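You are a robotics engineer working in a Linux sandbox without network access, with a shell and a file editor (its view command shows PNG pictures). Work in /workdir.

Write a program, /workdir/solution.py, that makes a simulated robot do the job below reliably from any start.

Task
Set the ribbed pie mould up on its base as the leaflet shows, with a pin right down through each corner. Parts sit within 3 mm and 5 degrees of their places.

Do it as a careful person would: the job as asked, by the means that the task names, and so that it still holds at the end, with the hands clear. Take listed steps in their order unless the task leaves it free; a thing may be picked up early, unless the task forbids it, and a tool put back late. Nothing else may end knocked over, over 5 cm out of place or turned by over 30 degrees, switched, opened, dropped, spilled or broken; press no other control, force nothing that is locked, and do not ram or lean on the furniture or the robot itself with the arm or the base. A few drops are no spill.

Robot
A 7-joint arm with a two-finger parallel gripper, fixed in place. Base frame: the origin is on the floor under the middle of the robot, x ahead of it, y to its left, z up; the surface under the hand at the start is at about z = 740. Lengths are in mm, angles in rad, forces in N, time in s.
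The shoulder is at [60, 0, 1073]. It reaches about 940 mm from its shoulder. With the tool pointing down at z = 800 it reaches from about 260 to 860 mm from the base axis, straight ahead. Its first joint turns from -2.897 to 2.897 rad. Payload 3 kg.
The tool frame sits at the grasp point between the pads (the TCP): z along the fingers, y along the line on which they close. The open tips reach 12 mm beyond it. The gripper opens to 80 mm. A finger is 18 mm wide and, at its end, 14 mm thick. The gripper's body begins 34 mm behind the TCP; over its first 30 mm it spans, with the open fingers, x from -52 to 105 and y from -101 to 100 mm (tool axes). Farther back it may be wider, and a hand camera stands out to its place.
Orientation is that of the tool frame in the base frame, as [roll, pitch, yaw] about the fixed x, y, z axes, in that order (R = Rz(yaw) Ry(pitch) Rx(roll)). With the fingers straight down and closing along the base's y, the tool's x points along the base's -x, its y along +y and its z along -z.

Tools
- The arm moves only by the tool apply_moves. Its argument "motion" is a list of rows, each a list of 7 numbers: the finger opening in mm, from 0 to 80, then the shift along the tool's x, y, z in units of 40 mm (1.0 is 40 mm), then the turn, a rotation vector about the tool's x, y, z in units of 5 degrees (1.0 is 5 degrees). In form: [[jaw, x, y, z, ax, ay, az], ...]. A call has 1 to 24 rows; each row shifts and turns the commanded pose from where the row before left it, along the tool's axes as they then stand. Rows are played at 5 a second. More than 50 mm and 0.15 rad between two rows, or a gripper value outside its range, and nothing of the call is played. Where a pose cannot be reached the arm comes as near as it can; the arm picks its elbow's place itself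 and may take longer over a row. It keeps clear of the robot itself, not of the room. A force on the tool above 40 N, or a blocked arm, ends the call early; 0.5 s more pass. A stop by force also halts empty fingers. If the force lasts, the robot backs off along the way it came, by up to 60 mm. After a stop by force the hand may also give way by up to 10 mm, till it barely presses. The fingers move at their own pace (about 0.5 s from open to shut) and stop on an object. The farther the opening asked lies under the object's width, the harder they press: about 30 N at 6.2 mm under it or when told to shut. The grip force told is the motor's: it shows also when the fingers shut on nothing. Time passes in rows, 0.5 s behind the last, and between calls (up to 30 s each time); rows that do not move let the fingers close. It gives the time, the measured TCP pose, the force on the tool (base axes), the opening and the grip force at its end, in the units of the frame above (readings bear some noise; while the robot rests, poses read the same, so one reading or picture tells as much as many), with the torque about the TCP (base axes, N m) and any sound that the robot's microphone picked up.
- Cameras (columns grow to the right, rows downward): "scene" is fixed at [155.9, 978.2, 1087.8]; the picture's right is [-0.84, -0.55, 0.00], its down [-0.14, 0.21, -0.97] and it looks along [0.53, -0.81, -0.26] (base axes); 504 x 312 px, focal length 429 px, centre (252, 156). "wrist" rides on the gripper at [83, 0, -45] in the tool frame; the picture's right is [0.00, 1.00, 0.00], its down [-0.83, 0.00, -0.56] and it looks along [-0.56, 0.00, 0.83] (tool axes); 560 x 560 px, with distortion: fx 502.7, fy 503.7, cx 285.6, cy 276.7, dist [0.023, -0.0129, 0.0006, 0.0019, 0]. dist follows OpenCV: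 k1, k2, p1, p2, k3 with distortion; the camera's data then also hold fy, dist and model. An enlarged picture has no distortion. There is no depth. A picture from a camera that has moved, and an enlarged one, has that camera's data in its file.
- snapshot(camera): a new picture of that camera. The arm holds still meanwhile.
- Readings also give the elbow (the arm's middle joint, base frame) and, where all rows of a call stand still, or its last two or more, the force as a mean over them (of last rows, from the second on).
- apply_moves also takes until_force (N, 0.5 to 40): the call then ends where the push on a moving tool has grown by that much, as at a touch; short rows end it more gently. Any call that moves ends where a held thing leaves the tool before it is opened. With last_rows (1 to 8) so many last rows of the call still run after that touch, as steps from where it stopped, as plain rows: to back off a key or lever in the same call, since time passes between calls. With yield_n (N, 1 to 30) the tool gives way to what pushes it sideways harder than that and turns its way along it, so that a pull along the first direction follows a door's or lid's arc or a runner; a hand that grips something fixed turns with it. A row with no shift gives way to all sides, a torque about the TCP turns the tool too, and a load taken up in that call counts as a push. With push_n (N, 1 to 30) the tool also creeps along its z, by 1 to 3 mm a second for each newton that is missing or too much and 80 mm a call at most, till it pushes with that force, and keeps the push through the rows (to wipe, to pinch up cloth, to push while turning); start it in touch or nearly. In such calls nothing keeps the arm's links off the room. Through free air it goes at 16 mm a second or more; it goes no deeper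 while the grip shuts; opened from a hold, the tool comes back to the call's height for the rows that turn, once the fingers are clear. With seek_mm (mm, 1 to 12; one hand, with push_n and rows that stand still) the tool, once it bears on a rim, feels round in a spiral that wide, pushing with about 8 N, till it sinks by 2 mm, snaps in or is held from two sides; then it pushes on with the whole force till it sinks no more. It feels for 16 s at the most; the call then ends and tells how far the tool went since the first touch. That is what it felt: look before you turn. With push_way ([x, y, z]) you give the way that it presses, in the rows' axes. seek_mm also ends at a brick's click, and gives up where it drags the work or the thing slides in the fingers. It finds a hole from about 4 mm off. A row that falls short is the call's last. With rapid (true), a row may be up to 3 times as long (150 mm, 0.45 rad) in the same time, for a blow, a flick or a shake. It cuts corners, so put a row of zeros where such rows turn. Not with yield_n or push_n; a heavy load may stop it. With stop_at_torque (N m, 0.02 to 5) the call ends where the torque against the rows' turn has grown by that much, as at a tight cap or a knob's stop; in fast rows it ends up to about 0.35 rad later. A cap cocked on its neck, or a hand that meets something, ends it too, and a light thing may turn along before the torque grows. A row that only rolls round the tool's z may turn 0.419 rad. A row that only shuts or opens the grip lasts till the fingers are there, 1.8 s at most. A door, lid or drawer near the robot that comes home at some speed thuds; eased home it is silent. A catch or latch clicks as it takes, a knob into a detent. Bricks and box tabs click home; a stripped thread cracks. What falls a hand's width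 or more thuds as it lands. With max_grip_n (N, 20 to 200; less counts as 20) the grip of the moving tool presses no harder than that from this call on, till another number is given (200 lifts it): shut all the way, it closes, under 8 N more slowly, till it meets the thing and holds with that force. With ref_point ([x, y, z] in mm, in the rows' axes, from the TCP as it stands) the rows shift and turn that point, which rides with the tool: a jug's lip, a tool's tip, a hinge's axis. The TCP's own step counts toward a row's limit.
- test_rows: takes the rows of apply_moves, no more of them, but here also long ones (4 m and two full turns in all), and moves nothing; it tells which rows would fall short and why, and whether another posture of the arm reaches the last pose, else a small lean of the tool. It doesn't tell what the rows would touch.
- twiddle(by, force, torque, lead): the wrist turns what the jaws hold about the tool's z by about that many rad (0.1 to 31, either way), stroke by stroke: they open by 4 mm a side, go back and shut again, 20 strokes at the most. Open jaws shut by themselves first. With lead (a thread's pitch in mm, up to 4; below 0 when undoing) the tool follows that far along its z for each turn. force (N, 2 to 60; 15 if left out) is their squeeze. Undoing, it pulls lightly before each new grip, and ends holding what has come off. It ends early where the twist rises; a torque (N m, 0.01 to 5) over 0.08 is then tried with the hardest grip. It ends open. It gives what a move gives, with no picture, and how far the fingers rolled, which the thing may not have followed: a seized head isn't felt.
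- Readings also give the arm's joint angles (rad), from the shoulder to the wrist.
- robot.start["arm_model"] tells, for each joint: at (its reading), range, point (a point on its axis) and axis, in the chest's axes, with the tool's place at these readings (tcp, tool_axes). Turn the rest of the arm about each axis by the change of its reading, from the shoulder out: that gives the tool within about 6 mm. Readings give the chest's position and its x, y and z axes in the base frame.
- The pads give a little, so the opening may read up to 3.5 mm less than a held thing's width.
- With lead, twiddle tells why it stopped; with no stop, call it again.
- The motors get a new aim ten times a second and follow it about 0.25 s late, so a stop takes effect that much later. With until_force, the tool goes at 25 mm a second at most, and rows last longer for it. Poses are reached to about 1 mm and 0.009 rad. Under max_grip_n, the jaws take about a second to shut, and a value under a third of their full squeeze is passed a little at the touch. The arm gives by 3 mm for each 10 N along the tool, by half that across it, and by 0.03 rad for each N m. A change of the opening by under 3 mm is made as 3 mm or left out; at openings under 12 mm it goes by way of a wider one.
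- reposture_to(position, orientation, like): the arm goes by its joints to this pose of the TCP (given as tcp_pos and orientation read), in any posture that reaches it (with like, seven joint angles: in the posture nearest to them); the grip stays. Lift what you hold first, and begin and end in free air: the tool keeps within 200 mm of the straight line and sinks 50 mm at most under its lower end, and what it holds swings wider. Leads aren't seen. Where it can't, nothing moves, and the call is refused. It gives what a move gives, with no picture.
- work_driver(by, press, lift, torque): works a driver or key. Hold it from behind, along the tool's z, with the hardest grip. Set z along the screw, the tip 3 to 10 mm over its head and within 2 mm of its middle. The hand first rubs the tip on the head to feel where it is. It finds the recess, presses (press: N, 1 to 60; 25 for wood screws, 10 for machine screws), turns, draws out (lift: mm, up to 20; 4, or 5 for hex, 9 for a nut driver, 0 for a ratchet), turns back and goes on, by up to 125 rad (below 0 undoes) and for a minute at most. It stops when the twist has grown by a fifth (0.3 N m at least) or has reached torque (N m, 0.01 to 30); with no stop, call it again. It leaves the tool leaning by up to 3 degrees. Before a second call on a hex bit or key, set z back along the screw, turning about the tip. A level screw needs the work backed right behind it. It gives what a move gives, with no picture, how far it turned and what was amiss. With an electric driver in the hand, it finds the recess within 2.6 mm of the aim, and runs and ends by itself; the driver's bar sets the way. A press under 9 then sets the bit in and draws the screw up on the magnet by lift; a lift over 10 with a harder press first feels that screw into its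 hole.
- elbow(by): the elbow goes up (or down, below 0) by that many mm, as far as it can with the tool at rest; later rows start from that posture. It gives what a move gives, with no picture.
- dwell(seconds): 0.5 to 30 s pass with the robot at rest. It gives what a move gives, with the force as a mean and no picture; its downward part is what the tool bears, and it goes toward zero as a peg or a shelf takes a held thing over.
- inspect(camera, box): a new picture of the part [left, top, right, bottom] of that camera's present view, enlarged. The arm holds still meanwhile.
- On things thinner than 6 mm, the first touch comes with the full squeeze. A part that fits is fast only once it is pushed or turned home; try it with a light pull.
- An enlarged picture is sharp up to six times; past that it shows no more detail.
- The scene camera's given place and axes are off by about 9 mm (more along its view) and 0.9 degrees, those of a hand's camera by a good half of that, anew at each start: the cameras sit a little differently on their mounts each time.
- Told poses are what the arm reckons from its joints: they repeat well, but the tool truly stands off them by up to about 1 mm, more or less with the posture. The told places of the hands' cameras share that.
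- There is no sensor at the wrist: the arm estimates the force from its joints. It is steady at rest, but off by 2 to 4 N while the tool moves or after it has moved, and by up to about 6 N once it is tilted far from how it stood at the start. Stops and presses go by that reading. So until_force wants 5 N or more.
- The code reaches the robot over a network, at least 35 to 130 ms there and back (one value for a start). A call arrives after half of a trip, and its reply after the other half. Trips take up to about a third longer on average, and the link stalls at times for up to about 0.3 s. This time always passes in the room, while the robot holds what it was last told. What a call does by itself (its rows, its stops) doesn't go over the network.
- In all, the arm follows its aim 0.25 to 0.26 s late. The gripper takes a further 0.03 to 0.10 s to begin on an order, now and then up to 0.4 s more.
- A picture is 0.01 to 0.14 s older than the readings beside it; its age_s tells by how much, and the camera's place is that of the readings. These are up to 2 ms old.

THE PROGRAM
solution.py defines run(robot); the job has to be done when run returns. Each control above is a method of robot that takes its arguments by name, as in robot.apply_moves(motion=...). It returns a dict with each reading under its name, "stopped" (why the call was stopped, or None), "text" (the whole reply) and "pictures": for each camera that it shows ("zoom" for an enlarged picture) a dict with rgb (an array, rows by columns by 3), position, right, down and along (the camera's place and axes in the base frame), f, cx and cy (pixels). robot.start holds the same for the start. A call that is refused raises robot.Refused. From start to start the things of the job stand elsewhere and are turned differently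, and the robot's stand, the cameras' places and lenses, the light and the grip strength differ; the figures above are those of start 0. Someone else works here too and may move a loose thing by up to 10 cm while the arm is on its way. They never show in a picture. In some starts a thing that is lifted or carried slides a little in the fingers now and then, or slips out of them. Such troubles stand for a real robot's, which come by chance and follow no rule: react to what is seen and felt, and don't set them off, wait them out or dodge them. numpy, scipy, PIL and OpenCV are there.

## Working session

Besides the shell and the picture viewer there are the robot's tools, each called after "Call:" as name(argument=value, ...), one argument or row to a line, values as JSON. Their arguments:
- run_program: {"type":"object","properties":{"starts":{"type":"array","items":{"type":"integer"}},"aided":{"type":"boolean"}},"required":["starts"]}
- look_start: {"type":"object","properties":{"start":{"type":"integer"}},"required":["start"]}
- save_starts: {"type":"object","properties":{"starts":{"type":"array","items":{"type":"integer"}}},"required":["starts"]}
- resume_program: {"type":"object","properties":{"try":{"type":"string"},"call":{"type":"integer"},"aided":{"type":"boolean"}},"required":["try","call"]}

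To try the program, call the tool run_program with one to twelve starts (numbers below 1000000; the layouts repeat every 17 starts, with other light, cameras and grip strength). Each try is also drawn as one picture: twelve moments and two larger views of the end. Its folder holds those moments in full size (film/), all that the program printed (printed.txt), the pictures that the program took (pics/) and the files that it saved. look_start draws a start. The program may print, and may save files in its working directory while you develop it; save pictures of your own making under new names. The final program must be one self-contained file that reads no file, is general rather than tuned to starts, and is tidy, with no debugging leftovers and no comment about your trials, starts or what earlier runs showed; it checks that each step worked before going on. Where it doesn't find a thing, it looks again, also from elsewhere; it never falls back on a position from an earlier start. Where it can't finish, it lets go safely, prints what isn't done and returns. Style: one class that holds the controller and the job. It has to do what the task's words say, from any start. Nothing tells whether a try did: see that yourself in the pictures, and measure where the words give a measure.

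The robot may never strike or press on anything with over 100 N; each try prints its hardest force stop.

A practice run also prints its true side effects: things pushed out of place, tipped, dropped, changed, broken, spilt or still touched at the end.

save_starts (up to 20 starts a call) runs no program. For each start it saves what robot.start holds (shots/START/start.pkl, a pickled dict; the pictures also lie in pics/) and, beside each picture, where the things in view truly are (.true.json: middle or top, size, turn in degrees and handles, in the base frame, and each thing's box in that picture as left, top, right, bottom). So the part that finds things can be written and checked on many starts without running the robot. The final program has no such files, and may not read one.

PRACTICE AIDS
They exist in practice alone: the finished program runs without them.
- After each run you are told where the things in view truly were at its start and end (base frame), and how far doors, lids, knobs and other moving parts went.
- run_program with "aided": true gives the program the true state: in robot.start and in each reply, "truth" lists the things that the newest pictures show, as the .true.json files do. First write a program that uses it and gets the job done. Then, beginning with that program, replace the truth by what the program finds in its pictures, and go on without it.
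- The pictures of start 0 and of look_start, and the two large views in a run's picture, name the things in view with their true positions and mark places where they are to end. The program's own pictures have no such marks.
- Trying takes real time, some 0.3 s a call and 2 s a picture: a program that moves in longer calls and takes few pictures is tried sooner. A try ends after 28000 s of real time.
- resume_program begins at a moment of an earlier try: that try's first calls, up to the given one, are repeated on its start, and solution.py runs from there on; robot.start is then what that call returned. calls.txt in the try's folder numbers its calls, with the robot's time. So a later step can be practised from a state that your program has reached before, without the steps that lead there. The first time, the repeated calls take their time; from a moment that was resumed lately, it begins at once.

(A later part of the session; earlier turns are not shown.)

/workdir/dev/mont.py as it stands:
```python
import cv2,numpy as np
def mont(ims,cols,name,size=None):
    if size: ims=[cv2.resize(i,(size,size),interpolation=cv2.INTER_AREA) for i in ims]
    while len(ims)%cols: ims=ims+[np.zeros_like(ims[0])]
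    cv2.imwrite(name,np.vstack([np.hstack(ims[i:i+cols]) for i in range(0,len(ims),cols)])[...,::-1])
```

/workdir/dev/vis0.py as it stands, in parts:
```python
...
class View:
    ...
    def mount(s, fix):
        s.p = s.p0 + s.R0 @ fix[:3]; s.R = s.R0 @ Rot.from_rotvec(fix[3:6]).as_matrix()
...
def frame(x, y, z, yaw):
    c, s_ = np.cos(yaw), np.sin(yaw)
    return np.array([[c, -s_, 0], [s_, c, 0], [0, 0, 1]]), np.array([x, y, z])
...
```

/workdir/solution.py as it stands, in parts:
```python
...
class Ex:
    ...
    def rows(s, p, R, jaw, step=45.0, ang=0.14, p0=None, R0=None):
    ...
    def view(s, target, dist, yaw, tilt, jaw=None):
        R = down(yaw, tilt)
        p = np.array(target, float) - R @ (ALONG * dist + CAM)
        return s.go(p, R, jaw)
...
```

```bash
cd /workdir; D=$(ls -d runs/* | tail -1); head -3 $D/printed.txt | cut -c1-1500; python3 -c "
import pickle,sys;sys.path.insert(0,'dev')
from mont import *
L=pickle.load(open('$D/log.pkl','rb'))
pic=lambda d:list(d['pictures'].values())[0]
pad=lambda i: cv2.copyMakeBorder(i,0,560-i.shape[0],0,560-i.shape[1],0)
mont([pad(pic(d)['rgb']) for t,d in L if t in('pre','at','over','overz','scz')],3,'pics/a.png')
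print(L[1][1]['truth'])
"
```

```text
{'stopped': None, 'text': 'would fall short: row 1 (row 1: the arm is stretched; short by 437.0 mm and 0.0 rad; no clear posture reaches the last pose from here)', 'would fall short': 'row 1 (row 1: the arm is stretched; short by 437.0 mm and 0.0 rad; no clear posture reaches the last pose from here)', 'truth': [{'name': 'mould base', 'centre': [560.0, 241.0, 744.0], 'size': [230.0, 120.0, 8.0], 'yaw': -21.0, 'tilt': 0, 'foot_top_z': [740.0, 748.0]}, {'name': 'mould end', 'centre': [440.0, 73.0, 771.0], 'size': [85.0, 13.0, 62.0], 'yaw': -92.0, 'tilt': 0, 'foot_top_z': [740.0, 802.0]}, {'name': 'mould side', 'centre': [533.0, 512.0, 771.0], 'size': [193.0, 13.0, 62.0], 'yaw': -56.0, 'tilt': 0, 'foot_top_z': [740.0, 802.0]}, {'name': 'mould end', 'centre': [580.0, 19.0, 771.0], 'size': [85.0, 13.0, 62.0], 'yaw': -94.0, 'tilt': 0, 'foot_top_z': [740.0, 802.0]}, {'name': 'mould side', 'centre': [705.0, 503.0, 771.0], 'size': [193.0, 13.0, 62.0], 'yaw': -89.0, 'tilt': 0, 'foot_top_z': [740.0, 802.0]}, {'name': 'brass ring pin', 'centre': [675.0, 61.0, 790.0], 'size': [22.0, 5.0, 88.0], 'yaw': -77.0, 'tilt': 1, 'foot_top_z': [746.0, 834.0]}, {'name': 'brass ring pin', 'centre': [686.0, 18.0, 790.0], 'size': [22.0, 5.0, 88.0], 'yaw': -77.0, 'tilt': 2, 'foot_top_z': [746.0, 834.0]}, {'name': 'brass ring pin', 'centre': [695.0, -26.0, 790.0], 'size': [22.0, 5.0, 88.0], 'yaw': -77.0, 'tilt': 1, 'foot_top_z': [746.0, 834.0]}, {'name': 'brass ring pin', 'centre': [706.0, -70.0, 790.0], 
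{'stopped': None, 'text': 'every row is in reach', 'every row is in reach': '', 'truth': [{'name': 'mould base', 'centre': [560.0, 241.0, 744.0], 'size': [230.0, 120.0, 8.0], 'yaw': -21.0, 'tilt': 0, 'foot_top_z': [740.0, 748.0]}, {'name': 'mould end', 'centre': [440.0, 73.0, 771.0], 'size': [85.0, 13.0, 62.0], 'yaw': -92.0, 'tilt': 0, 'foot_top_z': [740.0, 802.0]}, {'name': 'mould side', 'centre': [533.0, 512.0, 771.0], 'size': [193.0, 13.0, 62.0], 'yaw': -56.0, 'tilt': 0, 'foot_top_z': [740.0, 802.0]}, {'name': 'mould end', 'centre': [580.0, 19.0, 771.0], 'size': [85.0, 13.0, 62.0], 'yaw': -94.0, 'tilt': 0, 'foot_top_z': [740.0, 802.0]}, {'name': 'mould side', 'centre': [705.0, 503.0, 771.0], 'size': [193.0, 13.0, 62.0], 'yaw': -89.0, 'tilt': 0, 'foot_top_z': [740.0, 802.0]}, {'name': 'brass ring pin', 'centre': [675.0, 61.0, 790.0], 'size': [22.0, 5.0, 88.0], 'yaw': -77.0, 'tilt': 1, 'foot_top_z': [746.0, 834.0]}, {'name': 'brass ring pin', 'centre': [686.0, 18.0, 790.0], 'size': [22.0, 5.0, 88.0], 'yaw': -77.0, 'tilt': 2, 'foot_top_z': [746.0, 834.0]}, {'name': 'brass ring pin', 'centre': [695.0, -26.0, 790.0], 'size': [22.0, 5.0, 88.0], 'yaw': -77.0, 'tilt': 1, 'foot_top_z': [746.0, 834.0]}, {'name': 'brass ring pin', 'centre': [706.0, -70.0, 790.0], 'size': [22.0, 5.0, 88.0], 'yaw': -77.0, 'tilt': 2, 'foot_top_z': [746.0, 834.0]}], 'pictures': {}}
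{'stopped': None, 'text': 'every row is in reach', 'every row is in reach': '', 'truth': [{'name': 'mould base', 'centre': [560.0, 241.0, 744.0], 'size': [230.0, 120.0, 8.0], 'yaw': -21.0, 'tilt': 0, 'foot_top_z': [740.0, 748.0]}, {'name': 'mould end', 'centre': [440.0, 73.0, 771.0], 'size': [85.0, 13.0, 62.0], 'yaw': -92.0, 'tilt': 0, 'foot_top_z': [740.0, 802.0]}, {'name': 'mould side', 'centre': [533.0, 512.0, 771.0], 'size': [193.0, 13.0, 62.0], 'yaw': -56.0, 'tilt': 0, 'foot_top_z': [740.0, 802.0]}, {'name': 'mould end', 'centre': [580.0, 19.0, 771.0], 'size': [85.0, 13.0, 62.0], 'yaw': -94.0, 'tilt': 0, 'foot_top_z': [740.0, 802.0]}, {'name': 'mould side', 'centre': [705.0, 503.0, 771.0], 'size': [193.0, 13.0, 62.0], 'yaw': -89.0, 'tilt': 0, 'foot_top_z': [740.0, 802.0]}, {'name': 'brass ring pin', 'centre': [675.0, 61.0, 790.0], 'size': [22.0, 5.0, 88.0], 'yaw': -77.0, 'tilt': 1, 'foot_top_z': [746.0, 834.0]}, {'name': 'brass ring pin', 'centre': [686.0, 18.0, 790.0], 'size': [22.0, 5.0, 88.0], 'yaw': -77.0, 'tilt': 2, 'foot_top_z': [746.0, 834.0]}, {'name': 'brass ring pin', 'centre': [695.0, -26.0, 790.0], 'size': [22.0, 5.0, 88.0], 'yaw': -77.0, 'tilt': 1, 'foot_top_z': [746.0, 834.0]}, {'name': 'brass ring pin', 'centre': [706.0, -70.0, 790.0], 'size': [22.0, 5.0, 88.0], 'yaw': -77.0, 'tilt': 2, 'foot_top_z': [746.0, 834.0]}], 'pictures': {}}Traceback (most recent call last):
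  File "<string>", line 4, in <module>
    L=pickle.load(open('runs/007_start0/log.pkl','rb'))
                  ~~~~^^^^^^^^^^^^^^^^^^^^^^^^^^^^^^^^
FileNotFoundError: [Errno 2] No such file or directory: 'runs/007_start0/log.pkl'
```

View /workdir/pics/a.png

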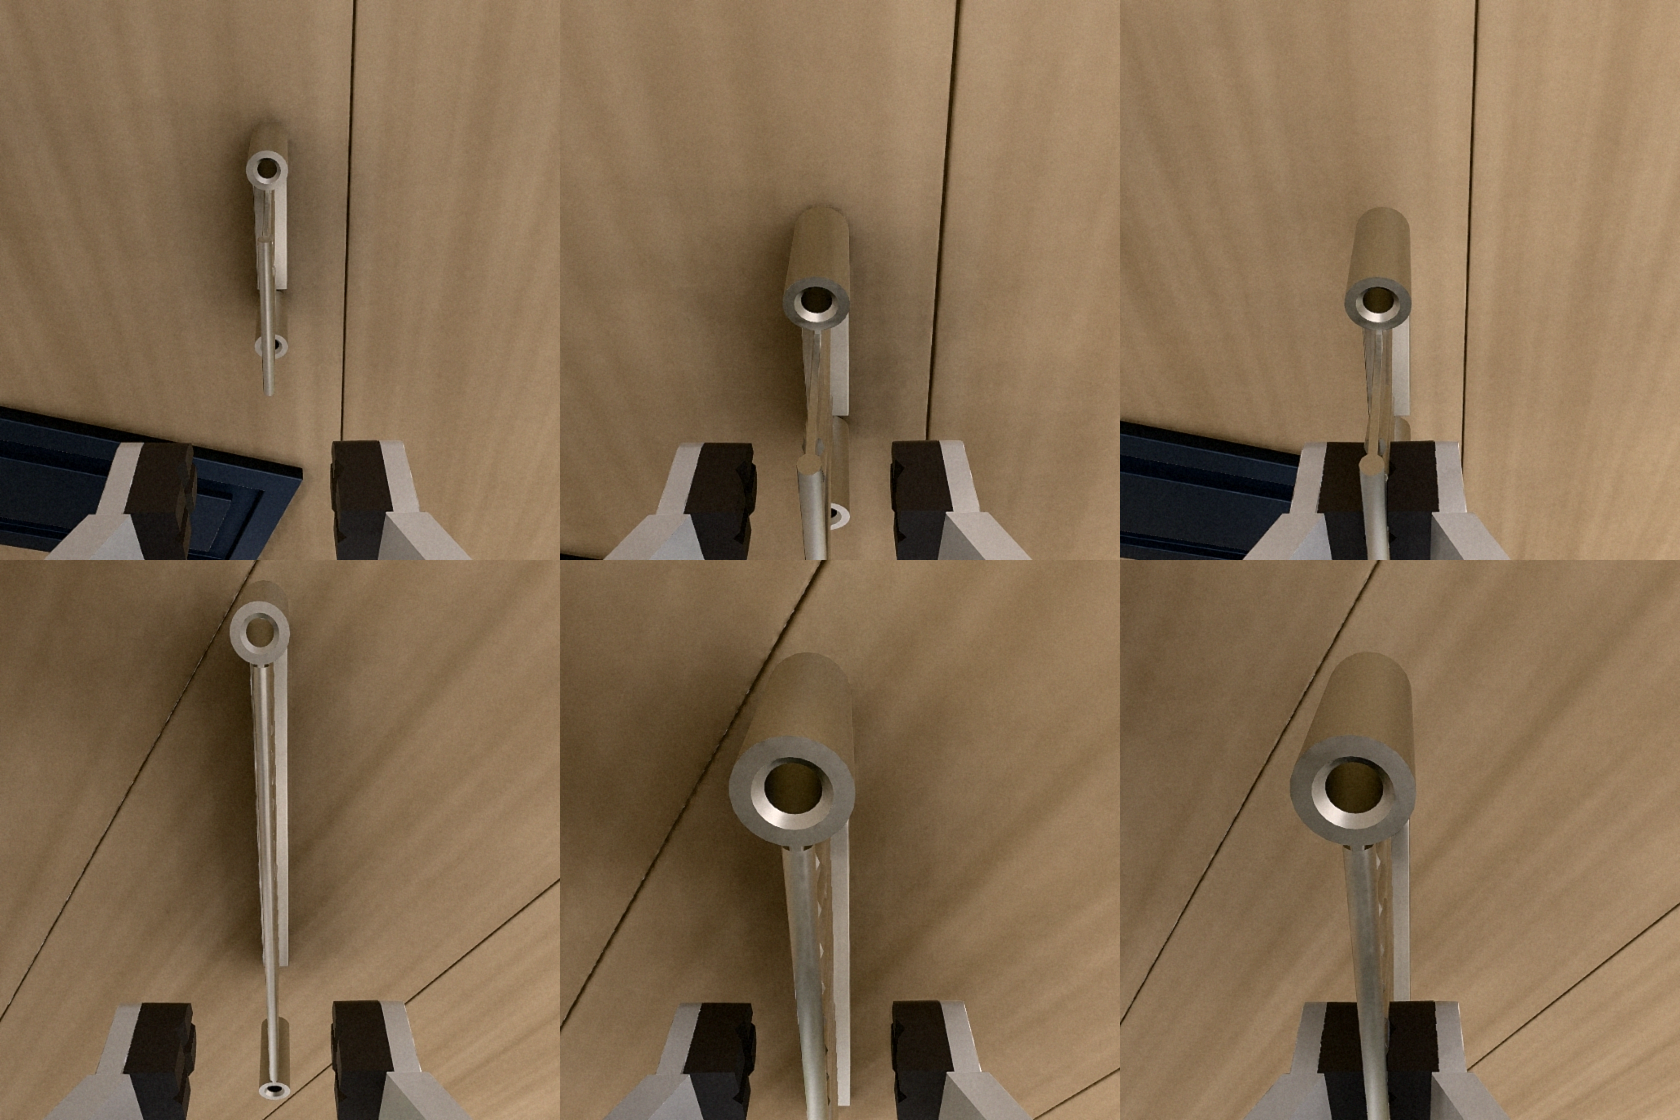

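```bash
cd /workdir; python3 -c "
import glob,sys;sys.path.insert(0,'dev')
from mont import *
F=sorted(glob.glob('runs/007_start0/pics/*.png')); print([f[-14:] for f in F])
F=[f for f in F[2:] if 'scene' not in f]
mont([cv2.imread(F[i])[...,::-1] for i in (0,4,5,6)],4,'pics/a.png',440)
"
```

```text
['/000_scene.png', '/000_wrist.png', '/008_wrist.png', '/011_wrist.png', '/013_wrist.png', '/016_wrist.png', '/018_wrist.png', 's/019_zoom.png', 's/020_zoom.png', '/024_scene.png']
```

View /workdir/pics/a.png

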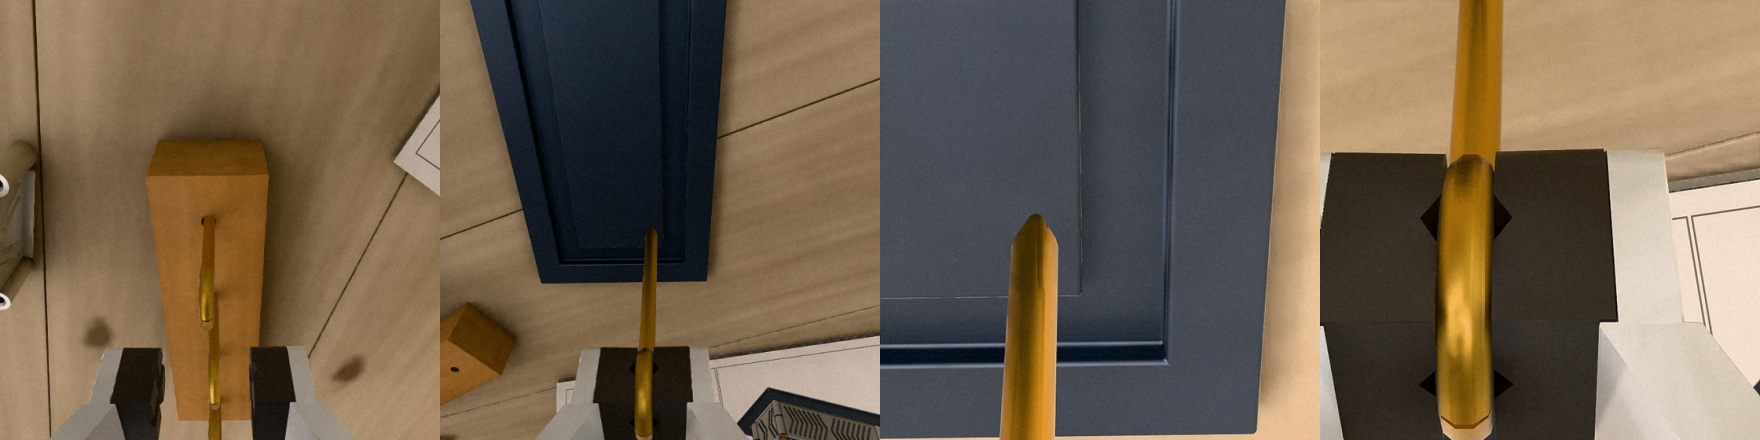

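```bash
cd /workdir; cat > dev/p1_geom.py <<'EOF'
"""Sets the ribbed pie mould up on its base: two ends, two sides, then a pin through each corner.

Everything is measured with the hand camera, by fitting the edges of the known parts to its
pictures.  Lengths are in mm and angles in rad; a pose is a 4 x 4 matrix in the base frame.
"""
from types import SimpleNamespace as Record

import cv2
import numpy as np
from scipy.ndimage import gaussian_filter1d, map_coordinates
from scipy.optimize import least_squares
from scipy.spatial.transform import Rotation

DEG = np.pi / 180
EX, EY, EZ = np.eye(3)
TABLE_Z = 740.0

# The base: origin under its middle, x along it.  The walls stand in its groove.
BASE_HALF, BASE_TOP, GROOVE_FLOOR = (115.0, 60.0), 8.0, 3.0
CORNER = np.array([90.0, 36.0])
# A wall: origin under the middle of its foot, x along it, a hinge tube at each end.
END = Record(name="end", span=36.0, half=29.0, tube=(0.0, 29.6))
SIDE = Record(name="side", span=90.0, half=83.0, tube=(30.2, 61.8))
TUBE_R, SINK_R, BORE_R, SINK_DEPTH = 6.5, 4.35, 2.85, 1.5
BEAD_Z, BEAD_R, FOOT_HALF, FOOT_TOP = 60.2, 1.8, 5.7, 1.2
# A pin: origin in the middle of its ring, z up, the ring in the x-z plane.
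RING_R, WIRE_R, SHAFT_R, PIN_LENGTH, CONE_LENGTH, TIP_R = 8.8, 2.2, 2.25, 77.0, 5.0, 0.8
HOLDER_HALF, HOLDER_TOP, RING_Z = (90.0, 25.0), 36.0, 83.0


# ---------------------------------------------------------------- poses

def pose(position=(0, 0, 0), turn=(0, 0, 0)):
    """The pose at this position, turned by this rotation vector."""
    T = np.eye(4)
    T[:3, :3], T[:3, 3] = Rotation.from_rotvec(turn).as_matrix(), position
    return T


def upright(position, yaw):
    return pose(position, (0, 0, yaw))


def inv(T):
    return np.linalg.inv(T)


def apply(T, points):
    return np.asarray(points, float) @ T[:3, :3].T + T[:3, 3]


def shifted(T, by):
    return pose(by) @ T


def turn_of(T):
    return Rotation.from_matrix(T[:3, :3]).as_rotvec()


def yaw_of(T):
    return np.arctan2(T[1, 0], T[0, 0])


def wrap(angle, period=2 * np.pi):
    return (angle + period / 2) % period - period / 2


def length(v):
    return np.linalg.norm(v, axis=-1)


def unit(v):
    return v / np.maximum(length(v), 1e-9)[..., None]


def level(angle):
    """The level unit vector in this direction."""
    return np.array([np.cos(angle), np.sin(angle), 0.0])


def hand(position, heading, pitch=0.0, roll=0.0):
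    """The tool pointing down with its camera facing along heading; pitch turns the view downward."""
    return upright(position, heading) @ pose(turn=(0, np.pi, 0)) @ pose(turn=(roll, 0, 0)) @ pose(turn=(0, pitch, 0))


def lean_and_heading(T):
    """Splits a tool pose into its lean from straight down (a rotation vector) and its heading."""
    axis = np.cross(-EZ, T[:3, 2])
    lean = unit(axis) * np.arctan2(length(axis), -T[2, 2])
    return lean, wrap(yaw_of(pose(turn=-lean) @ T) + np.pi)


# ---------------------------------------------------------------- camera

def view_of(picture, mount, opening):
    """A picture with its lens and its pose: the told one, corrected by mount."""
    told = pose(picture["position"], Rotation.from_matrix(
        np.column_stack([picture["right"], picture["down"], picture["along"]])).as_rotvec())
    return Record(rgb=np.asarray(picture["rgb"], np.float32), told=told, pose=told @ mount, opening=opening,
                  f=np.array([picture["f"], picture.get("fy", picture["f"])]),
                  c=np.array([picture["cx"], picture["cy"]]) - 0.5,
                  dist=np.asarray(picture.get("dist", np.zeros(5)), float))


def distort(view, q):
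    k1, k2, p1, p2, k3 = view.dist
    x, y = np.moveaxis(np.clip(q, -1.2, 1.2), -1, 0)
    r2 = x * x + y * y
    gain = r2 * (k1 + r2 * (k2 + r2 * k3))
    return q + np.stack([x * gain + 2 * p1 * x * y + p2 * (r2 + 2 * x * x),
                         y * gain + p1 * (r2 + 2 * y * y) + 2 * p2 * x * y], -1)


def project(view, points):
    q = (points - view.pose[:3, 3]) @ view.pose[:3, :3]
    return distort(view, q[..., :2] / np.maximum(q[..., 2:], 1e-3)) * view.f + view.c


def rays(view, pixels):
    seen = (np.asarray(pixels, float) - view.c) / view.f
    q = seen
    for _ in range(4):
        q = q + seen - distort(view, q)
    return unit(np.concatenate([q, np.ones_like(q[..., :1])], -1) @ view.pose[:3, :3].T)


def on_plane(view, pixels, z):
    """Where the rays of these pixels come down to the height z."""
    d, eye = rays(view, pixels), view.pose[:3, 3]
    return eye + d * ((z - eye[2]) / np.minimum(d[..., 2], -1e-3))[..., None]


def inside(view, pixels, margin=0):
    return np.all((pixels >= margin) & (pixels <= np.array(view.rgb.shape[1::-1]) - 1 - margin), -1)


def sample(image, pixels):
    """The image's channels at these pixels."""
    at = [pixels[..., 1], pixels[..., 0]]
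    return np.stack([map_coordinates(image[..., k], at, order=1, mode="nearest") for k in range(image.shape[2])], -1)


def behind_box(eye, points, low, high):
    """Which of the points the box hides from the eye."""
    d = points - eye
    d = np.where(np.abs(d) < 1e-9, 1e-9, d)
    a, b = (np.asarray(low) - eye) / d, (np.asarray(high) - eye) / d
    enter, leave = np.minimum(a, b).max(-1), np.maximum(a, b).min(-1)
    return (enter < leave) & (enter < 1) & (leave > 0)


def finger_boxes(opening):
    """The fingers as boxes (low corner, high corner) in the tool frame."""
    y = opening / 2
    parts = [((-10, y, -8), (10, y + 15, 12)), ((-12, y, -20), (12, y + 22, -8)), ((-13, y, -40), (13, y + 28, -20))]
    return parts + [((lo[0], -hi[1], lo[2]), (hi[0], -lo[1], hi[2])) for lo, hi in parts]


def behind_fingers(view, points):
    to_tool = inv(view.tool)
    eye, points = apply(to_tool, view.pose[:3, 3]), apply(to_tool, points)
    hidden = np.zeros(points.shape[:-1], bool)
    for low, high in finger_boxes(view.opening):
        hidden |= behind_box(eye, points, np.array(low) - (1.5, 0.3, 1.5), np.array(high) + (1.5, 0.3, 1.5))
    return hidden
EOF
cat > dev/collect.py <<'EOF'
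import pickle
def run(robot):
    st=robot.start; cur={}
    def take(d):
        cur['T']=pose(d['tcp_pos'],Rotation.from_euler('xyz',d['orientation']).as_rotvec()); cur['d']=d
    take(st); log=[]
    az=lambda p:np.arctan2(p[1],p[0]-60)
    def go(T,jaw=80):
        A=cur['T']; (l0,h0),(l1,h1)=lean_and_heading(A),lean_and_heading(T)
        h0,h1=[az(X[:3,3])+45*DEG+wrap(h-az(X[:3,3])-45*DEG) for h,X in((h0,A),(h1,T))]
        n=int(np.ceil(max(length(T[:3,3]-A[:3,3])/45,(abs(h1-h0)+length(l1-l0))/.14,1))); rows=[];P=A
        for k in range(1,n+1):
            s=k/n; Q=pose(turn=l0+s*(l1-l0))@hand((0,0,0),h0+s*(h1-h0)); Q[:3,3]=A[:3,3]+s*(T[:3,3]-A[:3,3])
            D=inv(P)@Q; P=Q; rows.append([jaw,*map(float,D[:3,3]/40),*map(float,turn_of(D)/5/DEG)])
        for i in range(0,n,24): take(robot.apply_moves(motion=rows[i:i+24]))
        e=length(cur['T'][:3,3]-T[:3,3])
        if e>3 or cur['d']['stopped']: print('short',np.round(T[:3,3]),round(e),cur['d']['stopped'],cur['d']['joint angles'])
    def snap(tag):
        d=robot.snapshot(camera='wrist'); log.append((tag,d['pictures']['wrist'],cur['d'],d.get('truth')))
    b=[x for x in st['truth'] if x['name']=='mould base'][0]; B=np.array(b['centre']); a=az(B)
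    log.append(('start',st['pictures']['wrist'],st,st['truth']))
    def aim(P,dist,h,pitch):
        T=hand((0,0,0),h,pitch); T[:3,3]=P-T[:3,:3]@(np.array([83,0,-45])+dist*np.array([-.5627,0,.8267])); return T
    for dh,pitch,dist in [(0,0,380),(-70,8,360),(0,26,340),(70,8,360),(130,22,380)]:
        go(aim(B,dist,a+dh*DEG,pitch*DEG)); snap('cal')
    for da in (52,18,-18,-52):
        go(hand(level(a+da*DEG)*400+(60,0,1070),a+da*DEG,12*DEG)); snap('near')
    for da in (-44,-22,0,22,44):
        go(hand(level(a+da*DEG)*640+(60,0,1070),a+da*DEG,8*DEG)); snap('far')
    pickle.dump(log,open('log.pkl','wb'))
EOF
cat dev/p1_geom.py dev/collect.py > solution.py
```

```text
(no output)
```

Call:
run_program(
  starts=[119,120,121,122,123,124,125,126,127],
  aided=true,
)

```text
start 119: the program ran to its end; ended at 34 s after 28 calls; force stops 0; side effects: none; picture: runs/008_start119/film.png
truly, at the start (base frame, mm): mould base middle [560.0, 241.0, 744.0], turned -21.0 degrees; mould end middle [440.0, 73.0, 771.0], turned -92.0 degrees; mould side middle [533.0, 512.0, 771.0], turned -56.0 degrees; mould end middle [580.0, 19.0, 771.0], turned -94.0 degrees; mould side middle [705.0, 503.0, 771.0], turned -89.0 degrees; brass ring pin middle [675.0, 61.0, 790.0], turned -77.0 degrees; brass ring pin middle [686.0, 18.0, 790.0], turned -77.0 degrees; brass ring pin middle [695.0, -26.0, 790.0], turned -77.0 degrees; brass ring pin middle [706.0, -70.0, 790.0], turned -77.0 degrees; pin holder middle [690.0, -6.0, 758.0], turned -77.0 degrees
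truly, at the end (base frame, mm): mould base middle [560.0, 241.0, 744.0], turned -21.0 degrees; mould end middle [440.0, 73.0, 771.0], turned -92.0 degrees; mould side middle [533.0, 512.0, 771.0], turned -56.0 degrees; mould end middle [580.0, 19.0, 771.0], turned -94.0 degrees; mould side middle [705.0, 503.0, 771.0], turned -89.0 degrees; brass ring pin middle [675.0, 61.0, 790.0], turned -77.0 degrees; brass ring pin middle [686.0, 18.0, 790.0], turned -77.0 degrees; brass ring pin middle [695.0, -26.0, 790.0], turned -77.0 degrees; brass ring pin middle [706.0, -70.0, 790.0], turned -77.0 degrees

start 120: the program ran to its end; ended at 35 s after 28 calls; force stops 0; side effects: none; picture: runs/008_start120/film.png
truly, at the start (base frame, mm): mould base middle [619.0, 313.0, 744.0], turned -155.0 degrees; mould end middle [695.0, 57.0, 771.0], turned -92.0 degrees; mould side middle [533.0, 570.0, 771.0], turned -88.0 degrees; mould end middle [556.0, 115.0, 771.0], turned -51.0 degrees; mould side middle [677.0, 538.0, 771.0], turned -85.0 degrees; brass ring pin middle [810.0, 168.0, 790.0], turned -77.0 degrees; brass ring pin middle [821.0, 124.0, 790.0], turned -77.0 degrees; brass ring pin middle [830.0, 80.0, 790.0], turned -77.0 degrees; brass ring pin middle [841.0, 36.0, 790.0], turned -77.0 degrees
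truly, at the end (base frame, mm): mould base middle [619.0, 313.0, 744.0], turned -155.0 degrees; mould end middle [695.0, 57.0, 771.0], turned -92.0 degrees; mould side middle [533.0, 570.0, 771.0], turned -88.0 degrees; mould end middle [556.0, 115.0, 771.0], turned -51.0 degrees; mould side middle [677.0, 538.0, 771.0], turned -85.0 degrees; brass ring pin middle [810.0, 168.0, 790.0], turned -77.0 degrees; brass ring pin middle [821.0, 124.0, 790.0], turned -77.0 degrees; brass ring pin middle [830.0, 80.0, 790.0], turned -77.0 degrees; brass ring pin middle [841.0, 36.0, 790.0], turned -77.0 degrees

start 121: the program ran to its end; ended at 36 s after 28 calls; force stops 0; side effects: none; picture: runs/008_start121/film.png
truly, at the start (base frame, mm): mould base middle [620.0, 324.0, 744.0], turned 177.0 degrees; mould end middle [536.0, 180.0, 771.0], turned -123.0 degrees; mould side middle [455.0, 500.0, 771.0], turned -54.0 degrees; mould end middle [555.0, 60.0, 771.0], turned -64.0 degrees; mould side middle [683.0, 592.0, 771.0], turned -113.0 degrees; brass ring pin middle [676.0, 153.0, 790.0], turned -78.0 degrees; brass ring pin middle [686.0, 109.0, 790.0], turned -78.0 degrees; brass ring pin middle [695.0, 65.0, 790.0], turned -78.0 degrees; brass ring pin middle [706.0, 22.0, 790.0], turned -78.0 degrees; pin holder middle [690.0, 86.0, 758.0], turned -78.0 degrees
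truly, at the end (base frame, mm): mould base middle [620.0, 324.0, 744.0], turned 177.0 degrees; mould end middle [536.0, 180.0, 771.0], turned -123.0 degrees; mould side middle [455.0, 500.0, 771.0], turned -54.0 degrees; mould end middle [555.0, 60.0, 771.0], turned -64.0 degrees; mould side middle [683.0, 592.0, 771.0], turned -113.0 degrees; brass ring pin middle [676.0, 153.0, 790.0], turned -78.0 degrees; brass ring pin middle [695.0, 65.0, 790.0], turned -78.0 degrees

start 122: the program ran to its end; ended at 36 s after 28 calls; force stops 0; side effects: none; picture: runs/008_start122/film.png
truly, at the start (base frame, mm): mould base middle [556.0, 213.0, 744.0], turned 155.0 degrees; mould end middle [524.0, 46.0, 771.0], turned -84.0 degrees; mould side middle [616.0, 490.0, 771.0], turned -96.0 degrees; mould end middle [471.0, -18.0, 771.0], turned -73.0 degrees; mould side middle [766.0, 329.0, 771.0], turned -70.0 degrees; brass ring pin middle [676.0, 16.0, 790.0], turned -64.0 degrees; brass ring pin middle [696.0, -25.0, 790.0], turned -64.0 degrees; brass ring pin middle [715.0, -66.0, 790.0], turned -64.0 degrees; brass ring pin middle [735.0, -106.0, 790.0], turned -64.0 degrees
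truly, at the end (base frame, mm): mould base middle [556.0, 213.0, 744.0], turned 155.0 degrees; mould end middle [524.0, 46.0, 771.0], turned -84.0 degrees; mould side middle [616.0, 490.0, 771.0], turned -96.0 degrees; mould end middle [471.0, -18.0, 771.0], turned -73.0 degrees; mould side middle [766.0, 329.0, 771.0], turned -70.0 degrees; brass ring pin middle [676.0, 16.0, 790.0], turned -64.0 degrees; brass ring pin middle [696.0, -25.0, 790.0], turned -64.0 degrees; brass ring pin middle [715.0, -66.0, 790.0], turned -64.0 degrees; brass ring pin middle [735.0, -106.0, 790.0], turned -64.0 degrees

start 123: the program ran to its end; ended at 38 s after 28 calls; force stops 0; side effects: none; picture: runs/008_start123/film.png
truly, at the start (base frame, mm): mould base middle [584.0, 276.0, 744.0], turned 6.0 degrees; mould end middle [522.0, 141.0, 771.0], turned -127.0 degrees; mould side middle [548.0, 518.0, 771.0], turned -58.0 degrees; mould end middle [589.0, 58.0, 771.0], turned -89.0 degrees; mould side middle [708.0, 552.0, 771.0], turned -64.0 degrees; brass ring pin middle [669.0, 99.0, 790.0], turned -70.0 degrees; brass ring pin middle [686.0, 57.0, 790.0], turned -70.0 degrees; brass ring pin middle [700.0, 15.0, 790.0], turned -70.0 degrees; brass ring pin middle [716.0, -27.0, 790.0], turned -70.0 degrees; pin holder middle [692.0, 35.0, 758.0], turned -70.0 degrees
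truly, at the end (base frame, mm): mould base middle [584.0, 276.0, 744.0], turned 6.0 degrees; mould end middle [522.0, 141.0, 771.0], turned -127.0 degrees; mould side middle [548.0, 518.0, 771.0], turned -58.0 degrees; mould end middle [589.0, 58.0, 771.0], turned -89.0 degrees; mould side middle [708.0, 552.0, 771.0], turned -64.0 degrees; brass ring pin middle [669.0, 99.0, 790.0], turned -70.0 degrees; brass ring pin middle [686.0, 57.0, 790.0], turned -70.0 degrees; brass ring pin middle [700.0, 15.0, 790.0], turned -70.0 degrees; brass ring pin middle [716.0, -27.0, 790.0], turned -70.0 degrees

start 124: the program ran to its end; ended at 37 s after 28 calls; force stops 0; side effects: none; picture: runs/008_start124/film.png
truly, at the start (base frame, mm): mould base middle [542.0, 292.0, 744.0], turned 134.0 degrees; mould end middle [502.0, 79.0, 771.0], turned -98.0 degrees; mould side middle [557.0, 590.0, 771.0], turned -105.0 degrees; mould end middle [647.0, 69.0, 771.0], turned -86.0 degrees; mould side middle [645.0, 601.0, 771.0], turned -84.0 degrees; brass ring pin middle [779.0, 129.0, 790.0], turned -117.0 degrees; brass ring pin middle [759.0, 89.0, 790.0], turned -117.0 degrees; brass ring pin middle [738.0, 49.0, 790.0], turned -117.0 degrees; brass ring pin middle [718.0, 9.0, 790.0], turned -117.0 degrees
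truly, at the end (base frame, mm): mould base middle [542.0, 292.0, 744.0], turned 134.0 degrees; mould end middle [502.0, 79.0, 771.0], turned -98.0 degrees; mould side middle [557.0, 590.0, 771.0], turned -105.0 degrees; mould end middle [647.0, 69.0, 771.0], turned -86.0 degrees; mould side middle [645.0, 601.0, 771.0], turned -84.0 degrees; brass ring pin middle [779.0, 129.0, 790.0], turned -117.0 degrees; brass ring pin middle [759.0, 89.0, 790.0], turned -117.0 degrees; brass ring pin middle [738.0, 49.0, 790.0], turned -117.0 degrees; brass ring pin middle [718.0, 9.0, 790.0], turned -117.0 degrees

start 125: the program ran to its end; ended at 35 s after 28 calls; force stops 0; side effects: none; picture: runs/008_start125/film.png
truly, at the start (base frame, mm): mould base middle [593.0, 174.0, 744.0], turned 88.0 degrees; mould end middle [730.0, -53.0, 771.0], turned -83.0 degrees; mould side middle [610.0, 406.0, 771.0], turned -72.0 degrees; mould end middle [672.0, -43.0, 771.0], turned -83.0 degrees; mould side middle [785.0, 356.0, 771.0], turned -129.0 degrees; brass ring pin middle [853.0, 110.0, 790.0], turned -114.0 degrees; brass ring pin middle [835.0, 68.0, 790.0], turned -114.0 degrees; brass ring pin middle [817.0, 27.0, 790.0], turned -114.0 degrees; brass ring pin middle [799.0, -14.0, 790.0], turned -114.0 degrees
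truly, at the end (base frame, mm): mould base middle [593.0, 174.0, 744.0], turned 88.0 degrees; mould end middle [730.0, -53.0, 771.0], turned -83.0 degrees; mould side middle [610.0, 406.0, 771.0], turned -72.0 degrees; mould end middle [672.0, -43.0, 771.0], turned -83.0 degrees; mould side middle [785.0, 356.0, 771.0], turned -129.0 degrees; brass ring pin middle [853.0, 110.0, 790.0], turned -114.0 degrees; brass ring pin middle [835.0, 68.0, 790.0], turned -114.0 degrees; brass ring pin middle [817.0, 27.0, 790.0], turned -114.0 degrees; brass ring pin middle [799.0, -14.0, 790.0], turned -114.0 degrees

start 126: the program ran to its end; ended at 36 s after 28 calls; force stops 0; side effects: none; picture: runs/008_start126/film.png
truly, at the start (base frame, mm): mould base middle [636.0, 259.0, 744.0], turned 58.0 degrees; mould end middle [465.0, 40.0, 771.0], turned -117.0 degrees; mould side middle [585.0, 528.0, 771.0], turned -105.0 degrees; mould end middle [628.0, 24.0, 771.0], turned -92.0 degrees; mould side middle [691.0, 543.0, 771.0], turned -113.0 degrees; brass ring pin middle [768.0, 62.0, 790.0], turned -94.0 degrees; brass ring pin middle [765.0, 17.0, 790.0], turned -94.0 degrees; brass ring pin middle [761.0, -28.0, 790.0], turned -94.0 degrees; brass ring pin middle [759.0, -72.0, 790.0], turned -94.0 degrees
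truly, at the end (base frame, mm): mould base middle [636.0, 259.0, 744.0], turned 58.0 degrees; mould end middle [465.0, 40.0, 771.0], turned -117.0 degrees; mould side middle [585.0, 528.0, 771.0], turned -105.0 degrees; mould end middle [628.0, 24.0, 771.0], turned -92.0 degrees; mould side middle [691.0, 543.0, 771.0], turned -113.0 degrees; brass ring pin middle [768.0, 62.0, 790.0], turned -94.0 degrees; brass ring pin middle [765.0, 17.0, 790.0], turned -94.0 degrees; brass ring pin middle [761.0, -28.0, 790.0], turned -94.0 degrees; brass ring pin middle [759.0, -72.0, 790.0], turned -94.0 degrees
short [ 644.  262. 1070.] 3 None [0.307, 0.37, 0.134, 1.538, -0.044, 1.372, 0.026]

start 127: the program ran to its end; ended at 35 s after 28 calls; force stops 0; side effects: none; picture: runs/008_start127/film.png
truly, at the start (base frame, mm): mould base middle [698.0, 116.0, 744.0], turned -21.0 degrees; mould end middle [428.0, 34.0, 771.0], turned -103.0 degrees; mould side middle [561.0, 373.0, 771.0], turned -86.0 degrees; mould end middle [515.0, -53.0, 771.0], turned -98.0 degrees; mould side middle [640.0, 419.0, 771.0], turned -82.0 degrees; brass ring pin middle [712.0, -43.0, 790.0], turned -86.0 degrees; brass ring pin middle [716.0, -88.0, 790.0], turned -86.0 degrees; brass ring pin middle [718.0, -133.0, 790.0], turned -86.0 degrees; brass ring pin middle [722.0, -177.0, 790.0], turned -86.0 degrees; pin holder middle [716.0, -111.0, 758.0], turned -86.0 degrees
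truly, at the end (base frame, mm): mould base middle [698.0, 116.0, 744.0], turned -21.0 degrees; mould end middle [428.0, 34.0, 771.0], turned -103.0 degrees; mould side middle [561.0, 373.0, 771.0], turned -86.0 degrees; mould end middle [515.0, -53.0, 771.0], turned -98.0 degrees; mould side middle [640.0, 419.0, 771.0], turned -82.0 degrees; brass ring pin middle [712.0, -43.0, 790.0], turned -86.0 degrees; brass ring pin middle [716.0, -88.0, 790.0], turned -86.0 degrees; brass ring pin middle [718.0, -133.0, 790.0], turned -86.0 degrees; brass ring pin middle [722.0, -177.0, 790.0], turned -86.0 degrees
```

Call:
run_program(
  starts=[128,129,130,131,132,133,134,135],
  aided=true,
)

```text
start 128: the program ran to its end; ended at 35 s after 28 calls; force stops 0; side effects: none; picture: runs/009_start128/film.png
truly, at the start (base frame, mm): mould base middle [382.0, 444.0, 744.0], turned -5.0 degrees; mould end middle [547.0, 314.0, 771.0], turned -31.0 degrees; mould side middle [283.0, 728.0, 771.0], turned -52.0 degrees; mould end middle [573.0, 346.0, 771.0], turned -39.0 degrees; mould side middle [388.0, 690.0, 771.0], turned -42.0 degrees; brass ring pin middle [568.0, 519.0, 790.0], turned -20.0 degrees; brass ring pin middle [611.0, 504.0, 790.0], turned -20.0 degrees; brass ring pin middle [653.0, 488.0, 790.0], turned -20.0 degrees; brass ring pin middle [695.0, 474.0, 790.0], turned -20.0 degrees
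truly, at the end (base frame, mm): mould base middle [382.0, 444.0, 744.0], turned -5.0 degrees; mould end middle [547.0, 314.0, 771.0], turned -31.0 degrees; mould side middle [283.0, 728.0, 771.0], turned -52.0 degrees; mould end middle [573.0, 346.0, 771.0], turned -39.0 degrees; mould side middle [388.0, 690.0, 771.0], turned -42.0 degrees; brass ring pin middle [568.0, 519.0, 790.0], turned -20.0 degrees; brass ring pin middle [611.0, 504.0, 790.0], turned -20.0 degrees; brass ring pin middle [653.0, 488.0, 790.0], turned -20.0 degrees; brass ring pin middle [695.0, 474.0, 790.0], turned -20.0 degrees

start 129: the program ran to its end; ended at 40 s after 28 calls; force stops 0; side effects: none; picture: runs/009_start129/film.png
truly, at the start (base frame, mm): mould base middle [698.0, 177.0, 744.0], turned -176.0 degrees; mould end middle [502.0, 3.0, 771.0], turned -74.0 degrees; mould side middle [565.0, 407.0, 771.0], turned -82.0 degrees; mould end middle [546.0, 124.0, 771.0], turned -93.0 degrees; mould side middle [648.0, 444.0, 771.0], turned -85.0 degrees; brass ring pin middle [680.0, -2.0, 790.0], turned -96.0 degrees; brass ring pin middle [677.0, -46.0, 790.0], turned -96.0 degrees; brass ring pin middle [671.0, -91.0, 790.0], turned -96.0 degrees; brass ring pin middle [668.0, -136.0, 790.0], turned -96.0 degrees
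truly, at the end (base frame, mm): mould base middle [698.0, 177.0, 744.0], turned -176.0 degrees; mould end middle [502.0, 3.0, 771.0], turned -74.0 degrees; mould side middle [565.0, 407.0, 771.0], turned -82.0 degrees; mould end middle [546.0, 124.0, 771.0], turned -93.0 degrees; mould side middle [648.0, 444.0, 771.0], turned -85.0 degrees; brass ring pin middle [680.0, -2.0, 790.0], turned -96.0 degrees; brass ring pin middle [677.0, -46.0, 790.0], turned -96.0 degrees; brass ring pin middle [671.0, -91.0, 790.0], turned -96.0 degrees; brass ring pin middle [668.0, -136.0, 790.0], turned -96.0 degrees

start 130: the program ran to its end; ended at 34 s after 28 calls; force stops 0; side effects: none; picture: runs/009_start130/film.png
truly, at the start (base frame, mm): mould base middle [597.0, 169.0, 744.0], turned -164.0 degrees; mould end middle [716.0, -62.0, 771.0], turned -121.0 degrees; mould side middle [641.0, 385.0, 771.0], turned -70.0 degrees; mould end middle [635.0, -5.0, 771.0], turned -58.0 degrees; mould side middle [702.0, 491.0, 771.0], turned -89.0 degrees; brass ring pin middle [788.0, 66.0, 790.0], turned -87.0 degrees; brass ring pin middle [791.0, 21.0, 790.0], turned -87.0 degrees; brass ring pin middle [793.0, -23.0, 790.0], turned -87.0 degrees; brass ring pin middle [796.0, -68.0, 790.0], turned -87.0 degrees; pin holder middle [791.0, -2.0, 758.0], turned -87.0 degrees
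truly, at the end (base frame, mm): mould base middle [597.0, 169.0, 744.0], turned -164.0 degrees; mould end middle [716.0, -62.0, 771.0], turned -121.0 degrees; mould side middle [641.0, 385.0, 771.0], turned -70.0 degrees; mould end middle [635.0, -5.0, 771.0], turned -58.0 degrees; mould side middle [702.0, 491.0, 771.0], turned -89.0 degrees; brass ring pin middle [788.0, 66.0, 790.0], turned -87.0 degrees; brass ring pin middle [791.0, 21.0, 790.0], turned -87.0 degrees; brass ring pin middle [793.0, -23.0, 790.0], turned -87.0 degrees; brass ring pin middle [796.0, -68.0, 790.0], turned -87.0 degrees

start 131: the program ran to its end; ended at 38 s after 28 calls; force stops 0; side effects: none; picture: runs/009_start131/film.png
truly, at the start (base frame, mm): mould base middle [589.0, 232.0, 744.0], turned 163.0 degrees; mould end middle [453.0, 5.0, 771.0], turned -115.0 degrees; mould side middle [489.0, 438.0, 771.0], turned -64.0 degrees; mould end middle [578.0, -5.0, 771.0], turned -76.0 degrees; mould side middle [746.0, 411.0, 771.0], turned -91.0 degrees; brass ring pin middle [725.0, 20.0, 790.0], turned -92.0 degrees; brass ring pin middle [724.0, -25.0, 790.0], turned -92.0 degrees; brass ring pin middle [722.0, -70.0, 790.0], turned -92.0 degrees; brass ring pin middle [721.0, -115.0, 790.0], turned -92.0 degrees; pin holder middle [722.0, -48.0, 758.0], turned -92.0 degrees
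truly, at the end (base frame, mm): mould base middle [589.0, 232.0, 744.0], turned 163.0 degrees; mould end middle [453.0, 5.0, 771.0], turned -115.0 degrees; mould side middle [489.0, 438.0, 771.0], turned -64.0 degrees; mould end middle [578.0, -5.0, 771.0], turned -76.0 degrees; mould side middle [746.0, 411.0, 771.0], turned -91.0 degrees; brass ring pin middle [724.0, -25.0, 790.0], turned -92.0 degrees; brass ring pin middle [722.0, -70.0, 790.0], turned -92.0 degrees; brass ring pin middle [721.0, -115.0, 790.0], turned -92.0 degrees

start 132: the program ran to its end; ended at 38 s after 28 calls; force stops 0; side effects: none; picture: runs/009_start132/film.png
truly, at the start (base frame, mm): mould base middle [682.0, 258.0, 744.0], turned 149.0 degrees; mould end middle [481.0, 23.0, 771.0], turned -61.0 degrees; mould side middle [558.0, 534.0, 771.0], turned -89.0 degrees; mould end middle [582.0, 48.0, 771.0], turned -63.0 degrees; mould side middle [757.0, 496.0, 771.0], turned -58.0 degrees; brass ring pin middle [710.0, 20.0, 790.0], turned -123.0 degrees; brass ring pin middle [686.0, -18.0, 790.0], turned -123.0 degrees
truly, at the end (base frame, mm): mould base middle [682.0, 258.0, 744.0], turned 149.0 degrees; mould end middle [481.0, 23.0, 771.0], turned -61.0 degrees; mould side middle [558.0, 534.0, 771.0], turned -89.0 degrees; mould end middle [582.0, 48.0, 771.0], turned -63.0 degrees; mould side middle [757.0, 496.0, 771.0], turned -58.0 degrees; brass ring pin middle [710.0, 20.0, 790.0], turned -123.0 degrees; brass ring pin middle [686.0, -18.0, 790.0], turned -123.0 degrees

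start 133: the program ran to its end; ended at 33 s after 28 calls; force stops 0; side effects: none; picture: runs/009_start133/film.png
truly, at the start (base frame, mm): mould base middle [535.0, 156.0, 744.0], turned -66.0 degrees; mould end middle [563.0, -85.0, 771.0], turned -78.0 degrees; mould side middle [535.0, 413.0, 771.0], turned -69.0 degrees; mould end middle [695.0, 46.0, 771.0], turned -93.0 degrees; mould side middle [714.0, 396.0, 771.0], turned -62.0 degrees; brass ring pin middle [815.0, 43.0, 790.0], turned -85.0 degrees; brass ring pin middle [820.0, -2.0, 790.0], turned -85.0 degrees; brass ring pin middle [824.0, -47.0, 790.0], turned -85.0 degrees; brass ring pin middle [829.0, -91.0, 790.0], turned -85.0 degrees
truly, at the end (base frame, mm): mould base middle [535.0, 156.0, 744.0], turned -66.0 degrees; mould end middle [563.0, -85.0, 771.0], turned -78.0 degrees; mould side middle [535.0, 413.0, 771.0], turned -69.0 degrees; mould end middle [695.0, 46.0, 771.0], turned -93.0 degrees; mould side middle [714.0, 396.0, 771.0], turned -62.0 degrees; brass ring pin middle [815.0, 43.0, 790.0], turned -85.0 degrees; brass ring pin middle [820.0, -2.0, 790.0], turned -85.0 degrees; brass ring pin middle [824.0, -47.0, 790.0], turned -85.0 degrees; brass ring pin middle [829.0, -91.0, 790.0], turned -85.0 degrees

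start 134: the program ran to its end; ended at 36 s after 28 calls; force stops 0; side effects: none; picture: runs/009_start134/film.png
truly, at the start (base frame, mm): mould base middle [553.0, 257.0, 744.0], turned -165.0 degrees; mould end middle [550.0, 96.0, 771.0], turned -86.0 degrees; mould side middle [500.0, 515.0, 771.0], turned -94.0 degrees; mould end middle [663.0, 52.0, 771.0], turned -70.0 degrees; mould side middle [749.0, 417.0, 771.0], turned -114.0 degrees; brass ring pin middle [763.0, 207.0, 790.0], turned -69.0 degrees; brass ring pin middle [780.0, 165.0, 790.0], turned -69.0 degrees; brass ring pin middle [795.0, 123.0, 790.0], turned -69.0 degrees; brass ring pin middle [812.0, 81.0, 790.0], turned -69.0 degrees
truly, at the end (base frame, mm): mould base middle [553.0, 257.0, 744.0], turned -165.0 degrees; mould end middle [550.0, 96.0, 771.0], turned -86.0 degrees; mould side middle [500.0, 515.0, 771.0], turned -94.0 degrees; mould end middle [663.0, 52.0, 771.0], turned -70.0 degrees; mould side middle [749.0, 417.0, 771.0], turned -114.0 degrees; brass ring pin middle [763.0, 207.0, 790.0], turned -69.0 degrees; brass ring pin middle [780.0, 165.0, 790.0], turned -69.0 degrees; brass ring pin middle [795.0, 123.0, 790.0], turned -69.0 degrees; brass ring pin middle [812.0, 81.0, 790.0], turned -69.0 degrees

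start 135: the program ran to its end; ended at 35 s after 28 calls; force stops 0; side effects: none; picture: runs/009_start135/film.png
truly, at the start (base frame, mm): mould base middle [527.0, 244.0, 744.0], turned -110.0 degrees; mould end middle [681.0, 155.0, 771.0], turned -117.0 degrees; mould side middle [538.0, 510.0, 771.0], turned -69.0 degrees; mould end middle [614.0, 46.0, 771.0], turned -108.0 degrees; mould side middle [679.0, 485.0, 771.0], turned -81.0 degrees; brass ring pin middle [814.0, 155.0, 790.0], turned -102.0 degrees; brass ring pin middle [805.0, 111.0, 790.0], turned -102.0 degrees; brass ring pin middle [794.0, 67.0, 790.0], turned -102.0 degrees; brass ring pin middle [786.0, 23.0, 790.0], turned -102.0 degrees; pin holder middle [799.0, 88.0, 758.0], turned -102.0 degrees
truly, at the end (base frame, mm): mould base middle [527.0, 244.0, 744.0], turned -110.0 degrees; mould end middle [681.0, 155.0, 771.0], turned -117.0 degrees; mould side middle [538.0, 510.0, 771.0], turned -69.0 degrees; mould end middle [614.0, 46.0, 771.0], turned -108.0 degrees; mould side middle [679.0, 485.0, 771.0], turned -81.0 degrees; brass ring pin middle [814.0, 155.0, 790.0], turned -102.0 degrees; brass ring pin middle [805.0, 111.0, 790.0], turned -102.0 degrees; brass ring pin middle [794.0, 67.0, 790.0], turned -102.0 degrees; brass ring pin middle [786.0, 23.0, 790.0], turned -102.0 degrees
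```

```bash
cd /workdir; df -h . | tail -1; du -sh runs; cat > dev/data.py <<'EOF'
import glob,pickle,re
def surveys():
    for f in sorted(glob.glob('/workdir/runs/00[89]_start*/log.pkl')):
        s=int(re.search(r'start(\d+)',f).group(1)); L=pickle.load(open(f,'rb'))
        T={}
        for tag,p,d,tr in L:
            for x in tr or []: T[(x['name'],tuple(x['centre']))]=x
        yield s,L,list(T.values())
EOF
python3 -c "
import sys;sys.path.insert(0,'dev')
from data import *;from mont import *
for s,L,T in surveys():
    print(s%17,[(x['centre'],x['size'],x['yaw'],x['tilt']) for x in T if x['name']=='leaflet'],len(T))
    if s==125: mont([p['rgb'] for t,p,d,tr in L],5,'pics/a.png',320)
"
```

```text
/dev/vda        252G  2.0G   80G   3% /
527M	runs
0 [([884.0, 286.0, 873.0], [420.0, 193.0, 265.0], -99.0, 0)] 11
1 [] 10
2 [([943.0, 361.0, 873.0], [420.0, 193.0, 265.0], -102.0, 0)] 11
3 [([984.0, 259.0, 873.0], [420.0, 193.0, 265.0], -98.0, 0)] 11
4 [([936.0, 200.0, 873.0], [420.0, 193.0, 265.0], -106.0, 0)] 11
5 [([972.0, 388.0, 873.0], [420.0, 193.0, 265.0], -95.0, 0)] 11
6 [([1023.0, 135.0, 873.0], [420.0, 193.0, 265.0], -92.0, 0)] 11
7 [([985.0, 300.0, 873.0], [420.0, 193.0, 265.0], -88.0, 0)] 11
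8 [([959.0, 136.0, 873.0], [420.0, 193.0, 265.0], -88.0, 0)] 11
9 [] 10
10 [([1007.0, 185.0, 873.0], [420.0, 193.0, 265.0], -88.0, 0)] 11
11 [([946.0, 328.0, 873.0], [420.0, 193.0, 265.0], -81.0, 0)] 11
12 [([904.0, 327.0, 873.0], [420.0, 193.0, 265.0], -82.0, 0)] 11
13 [([1016.0, 195.0, 873.0], [420.0, 193.0, 265.0], -90.0, 0)] 11
14 [([997.0, 228.0, 873.0], [420.0, 193.0, 265.0], -86.0, 0)] 11
15 [([992.0, 252.0, 873.0], [420.0, 193.0, 265.0], -93.0, 0)] 11
16 [([1013.0, 178.0, 873.0], [420.0, 193.0, 265.0], -90.0, 0)] 11
```

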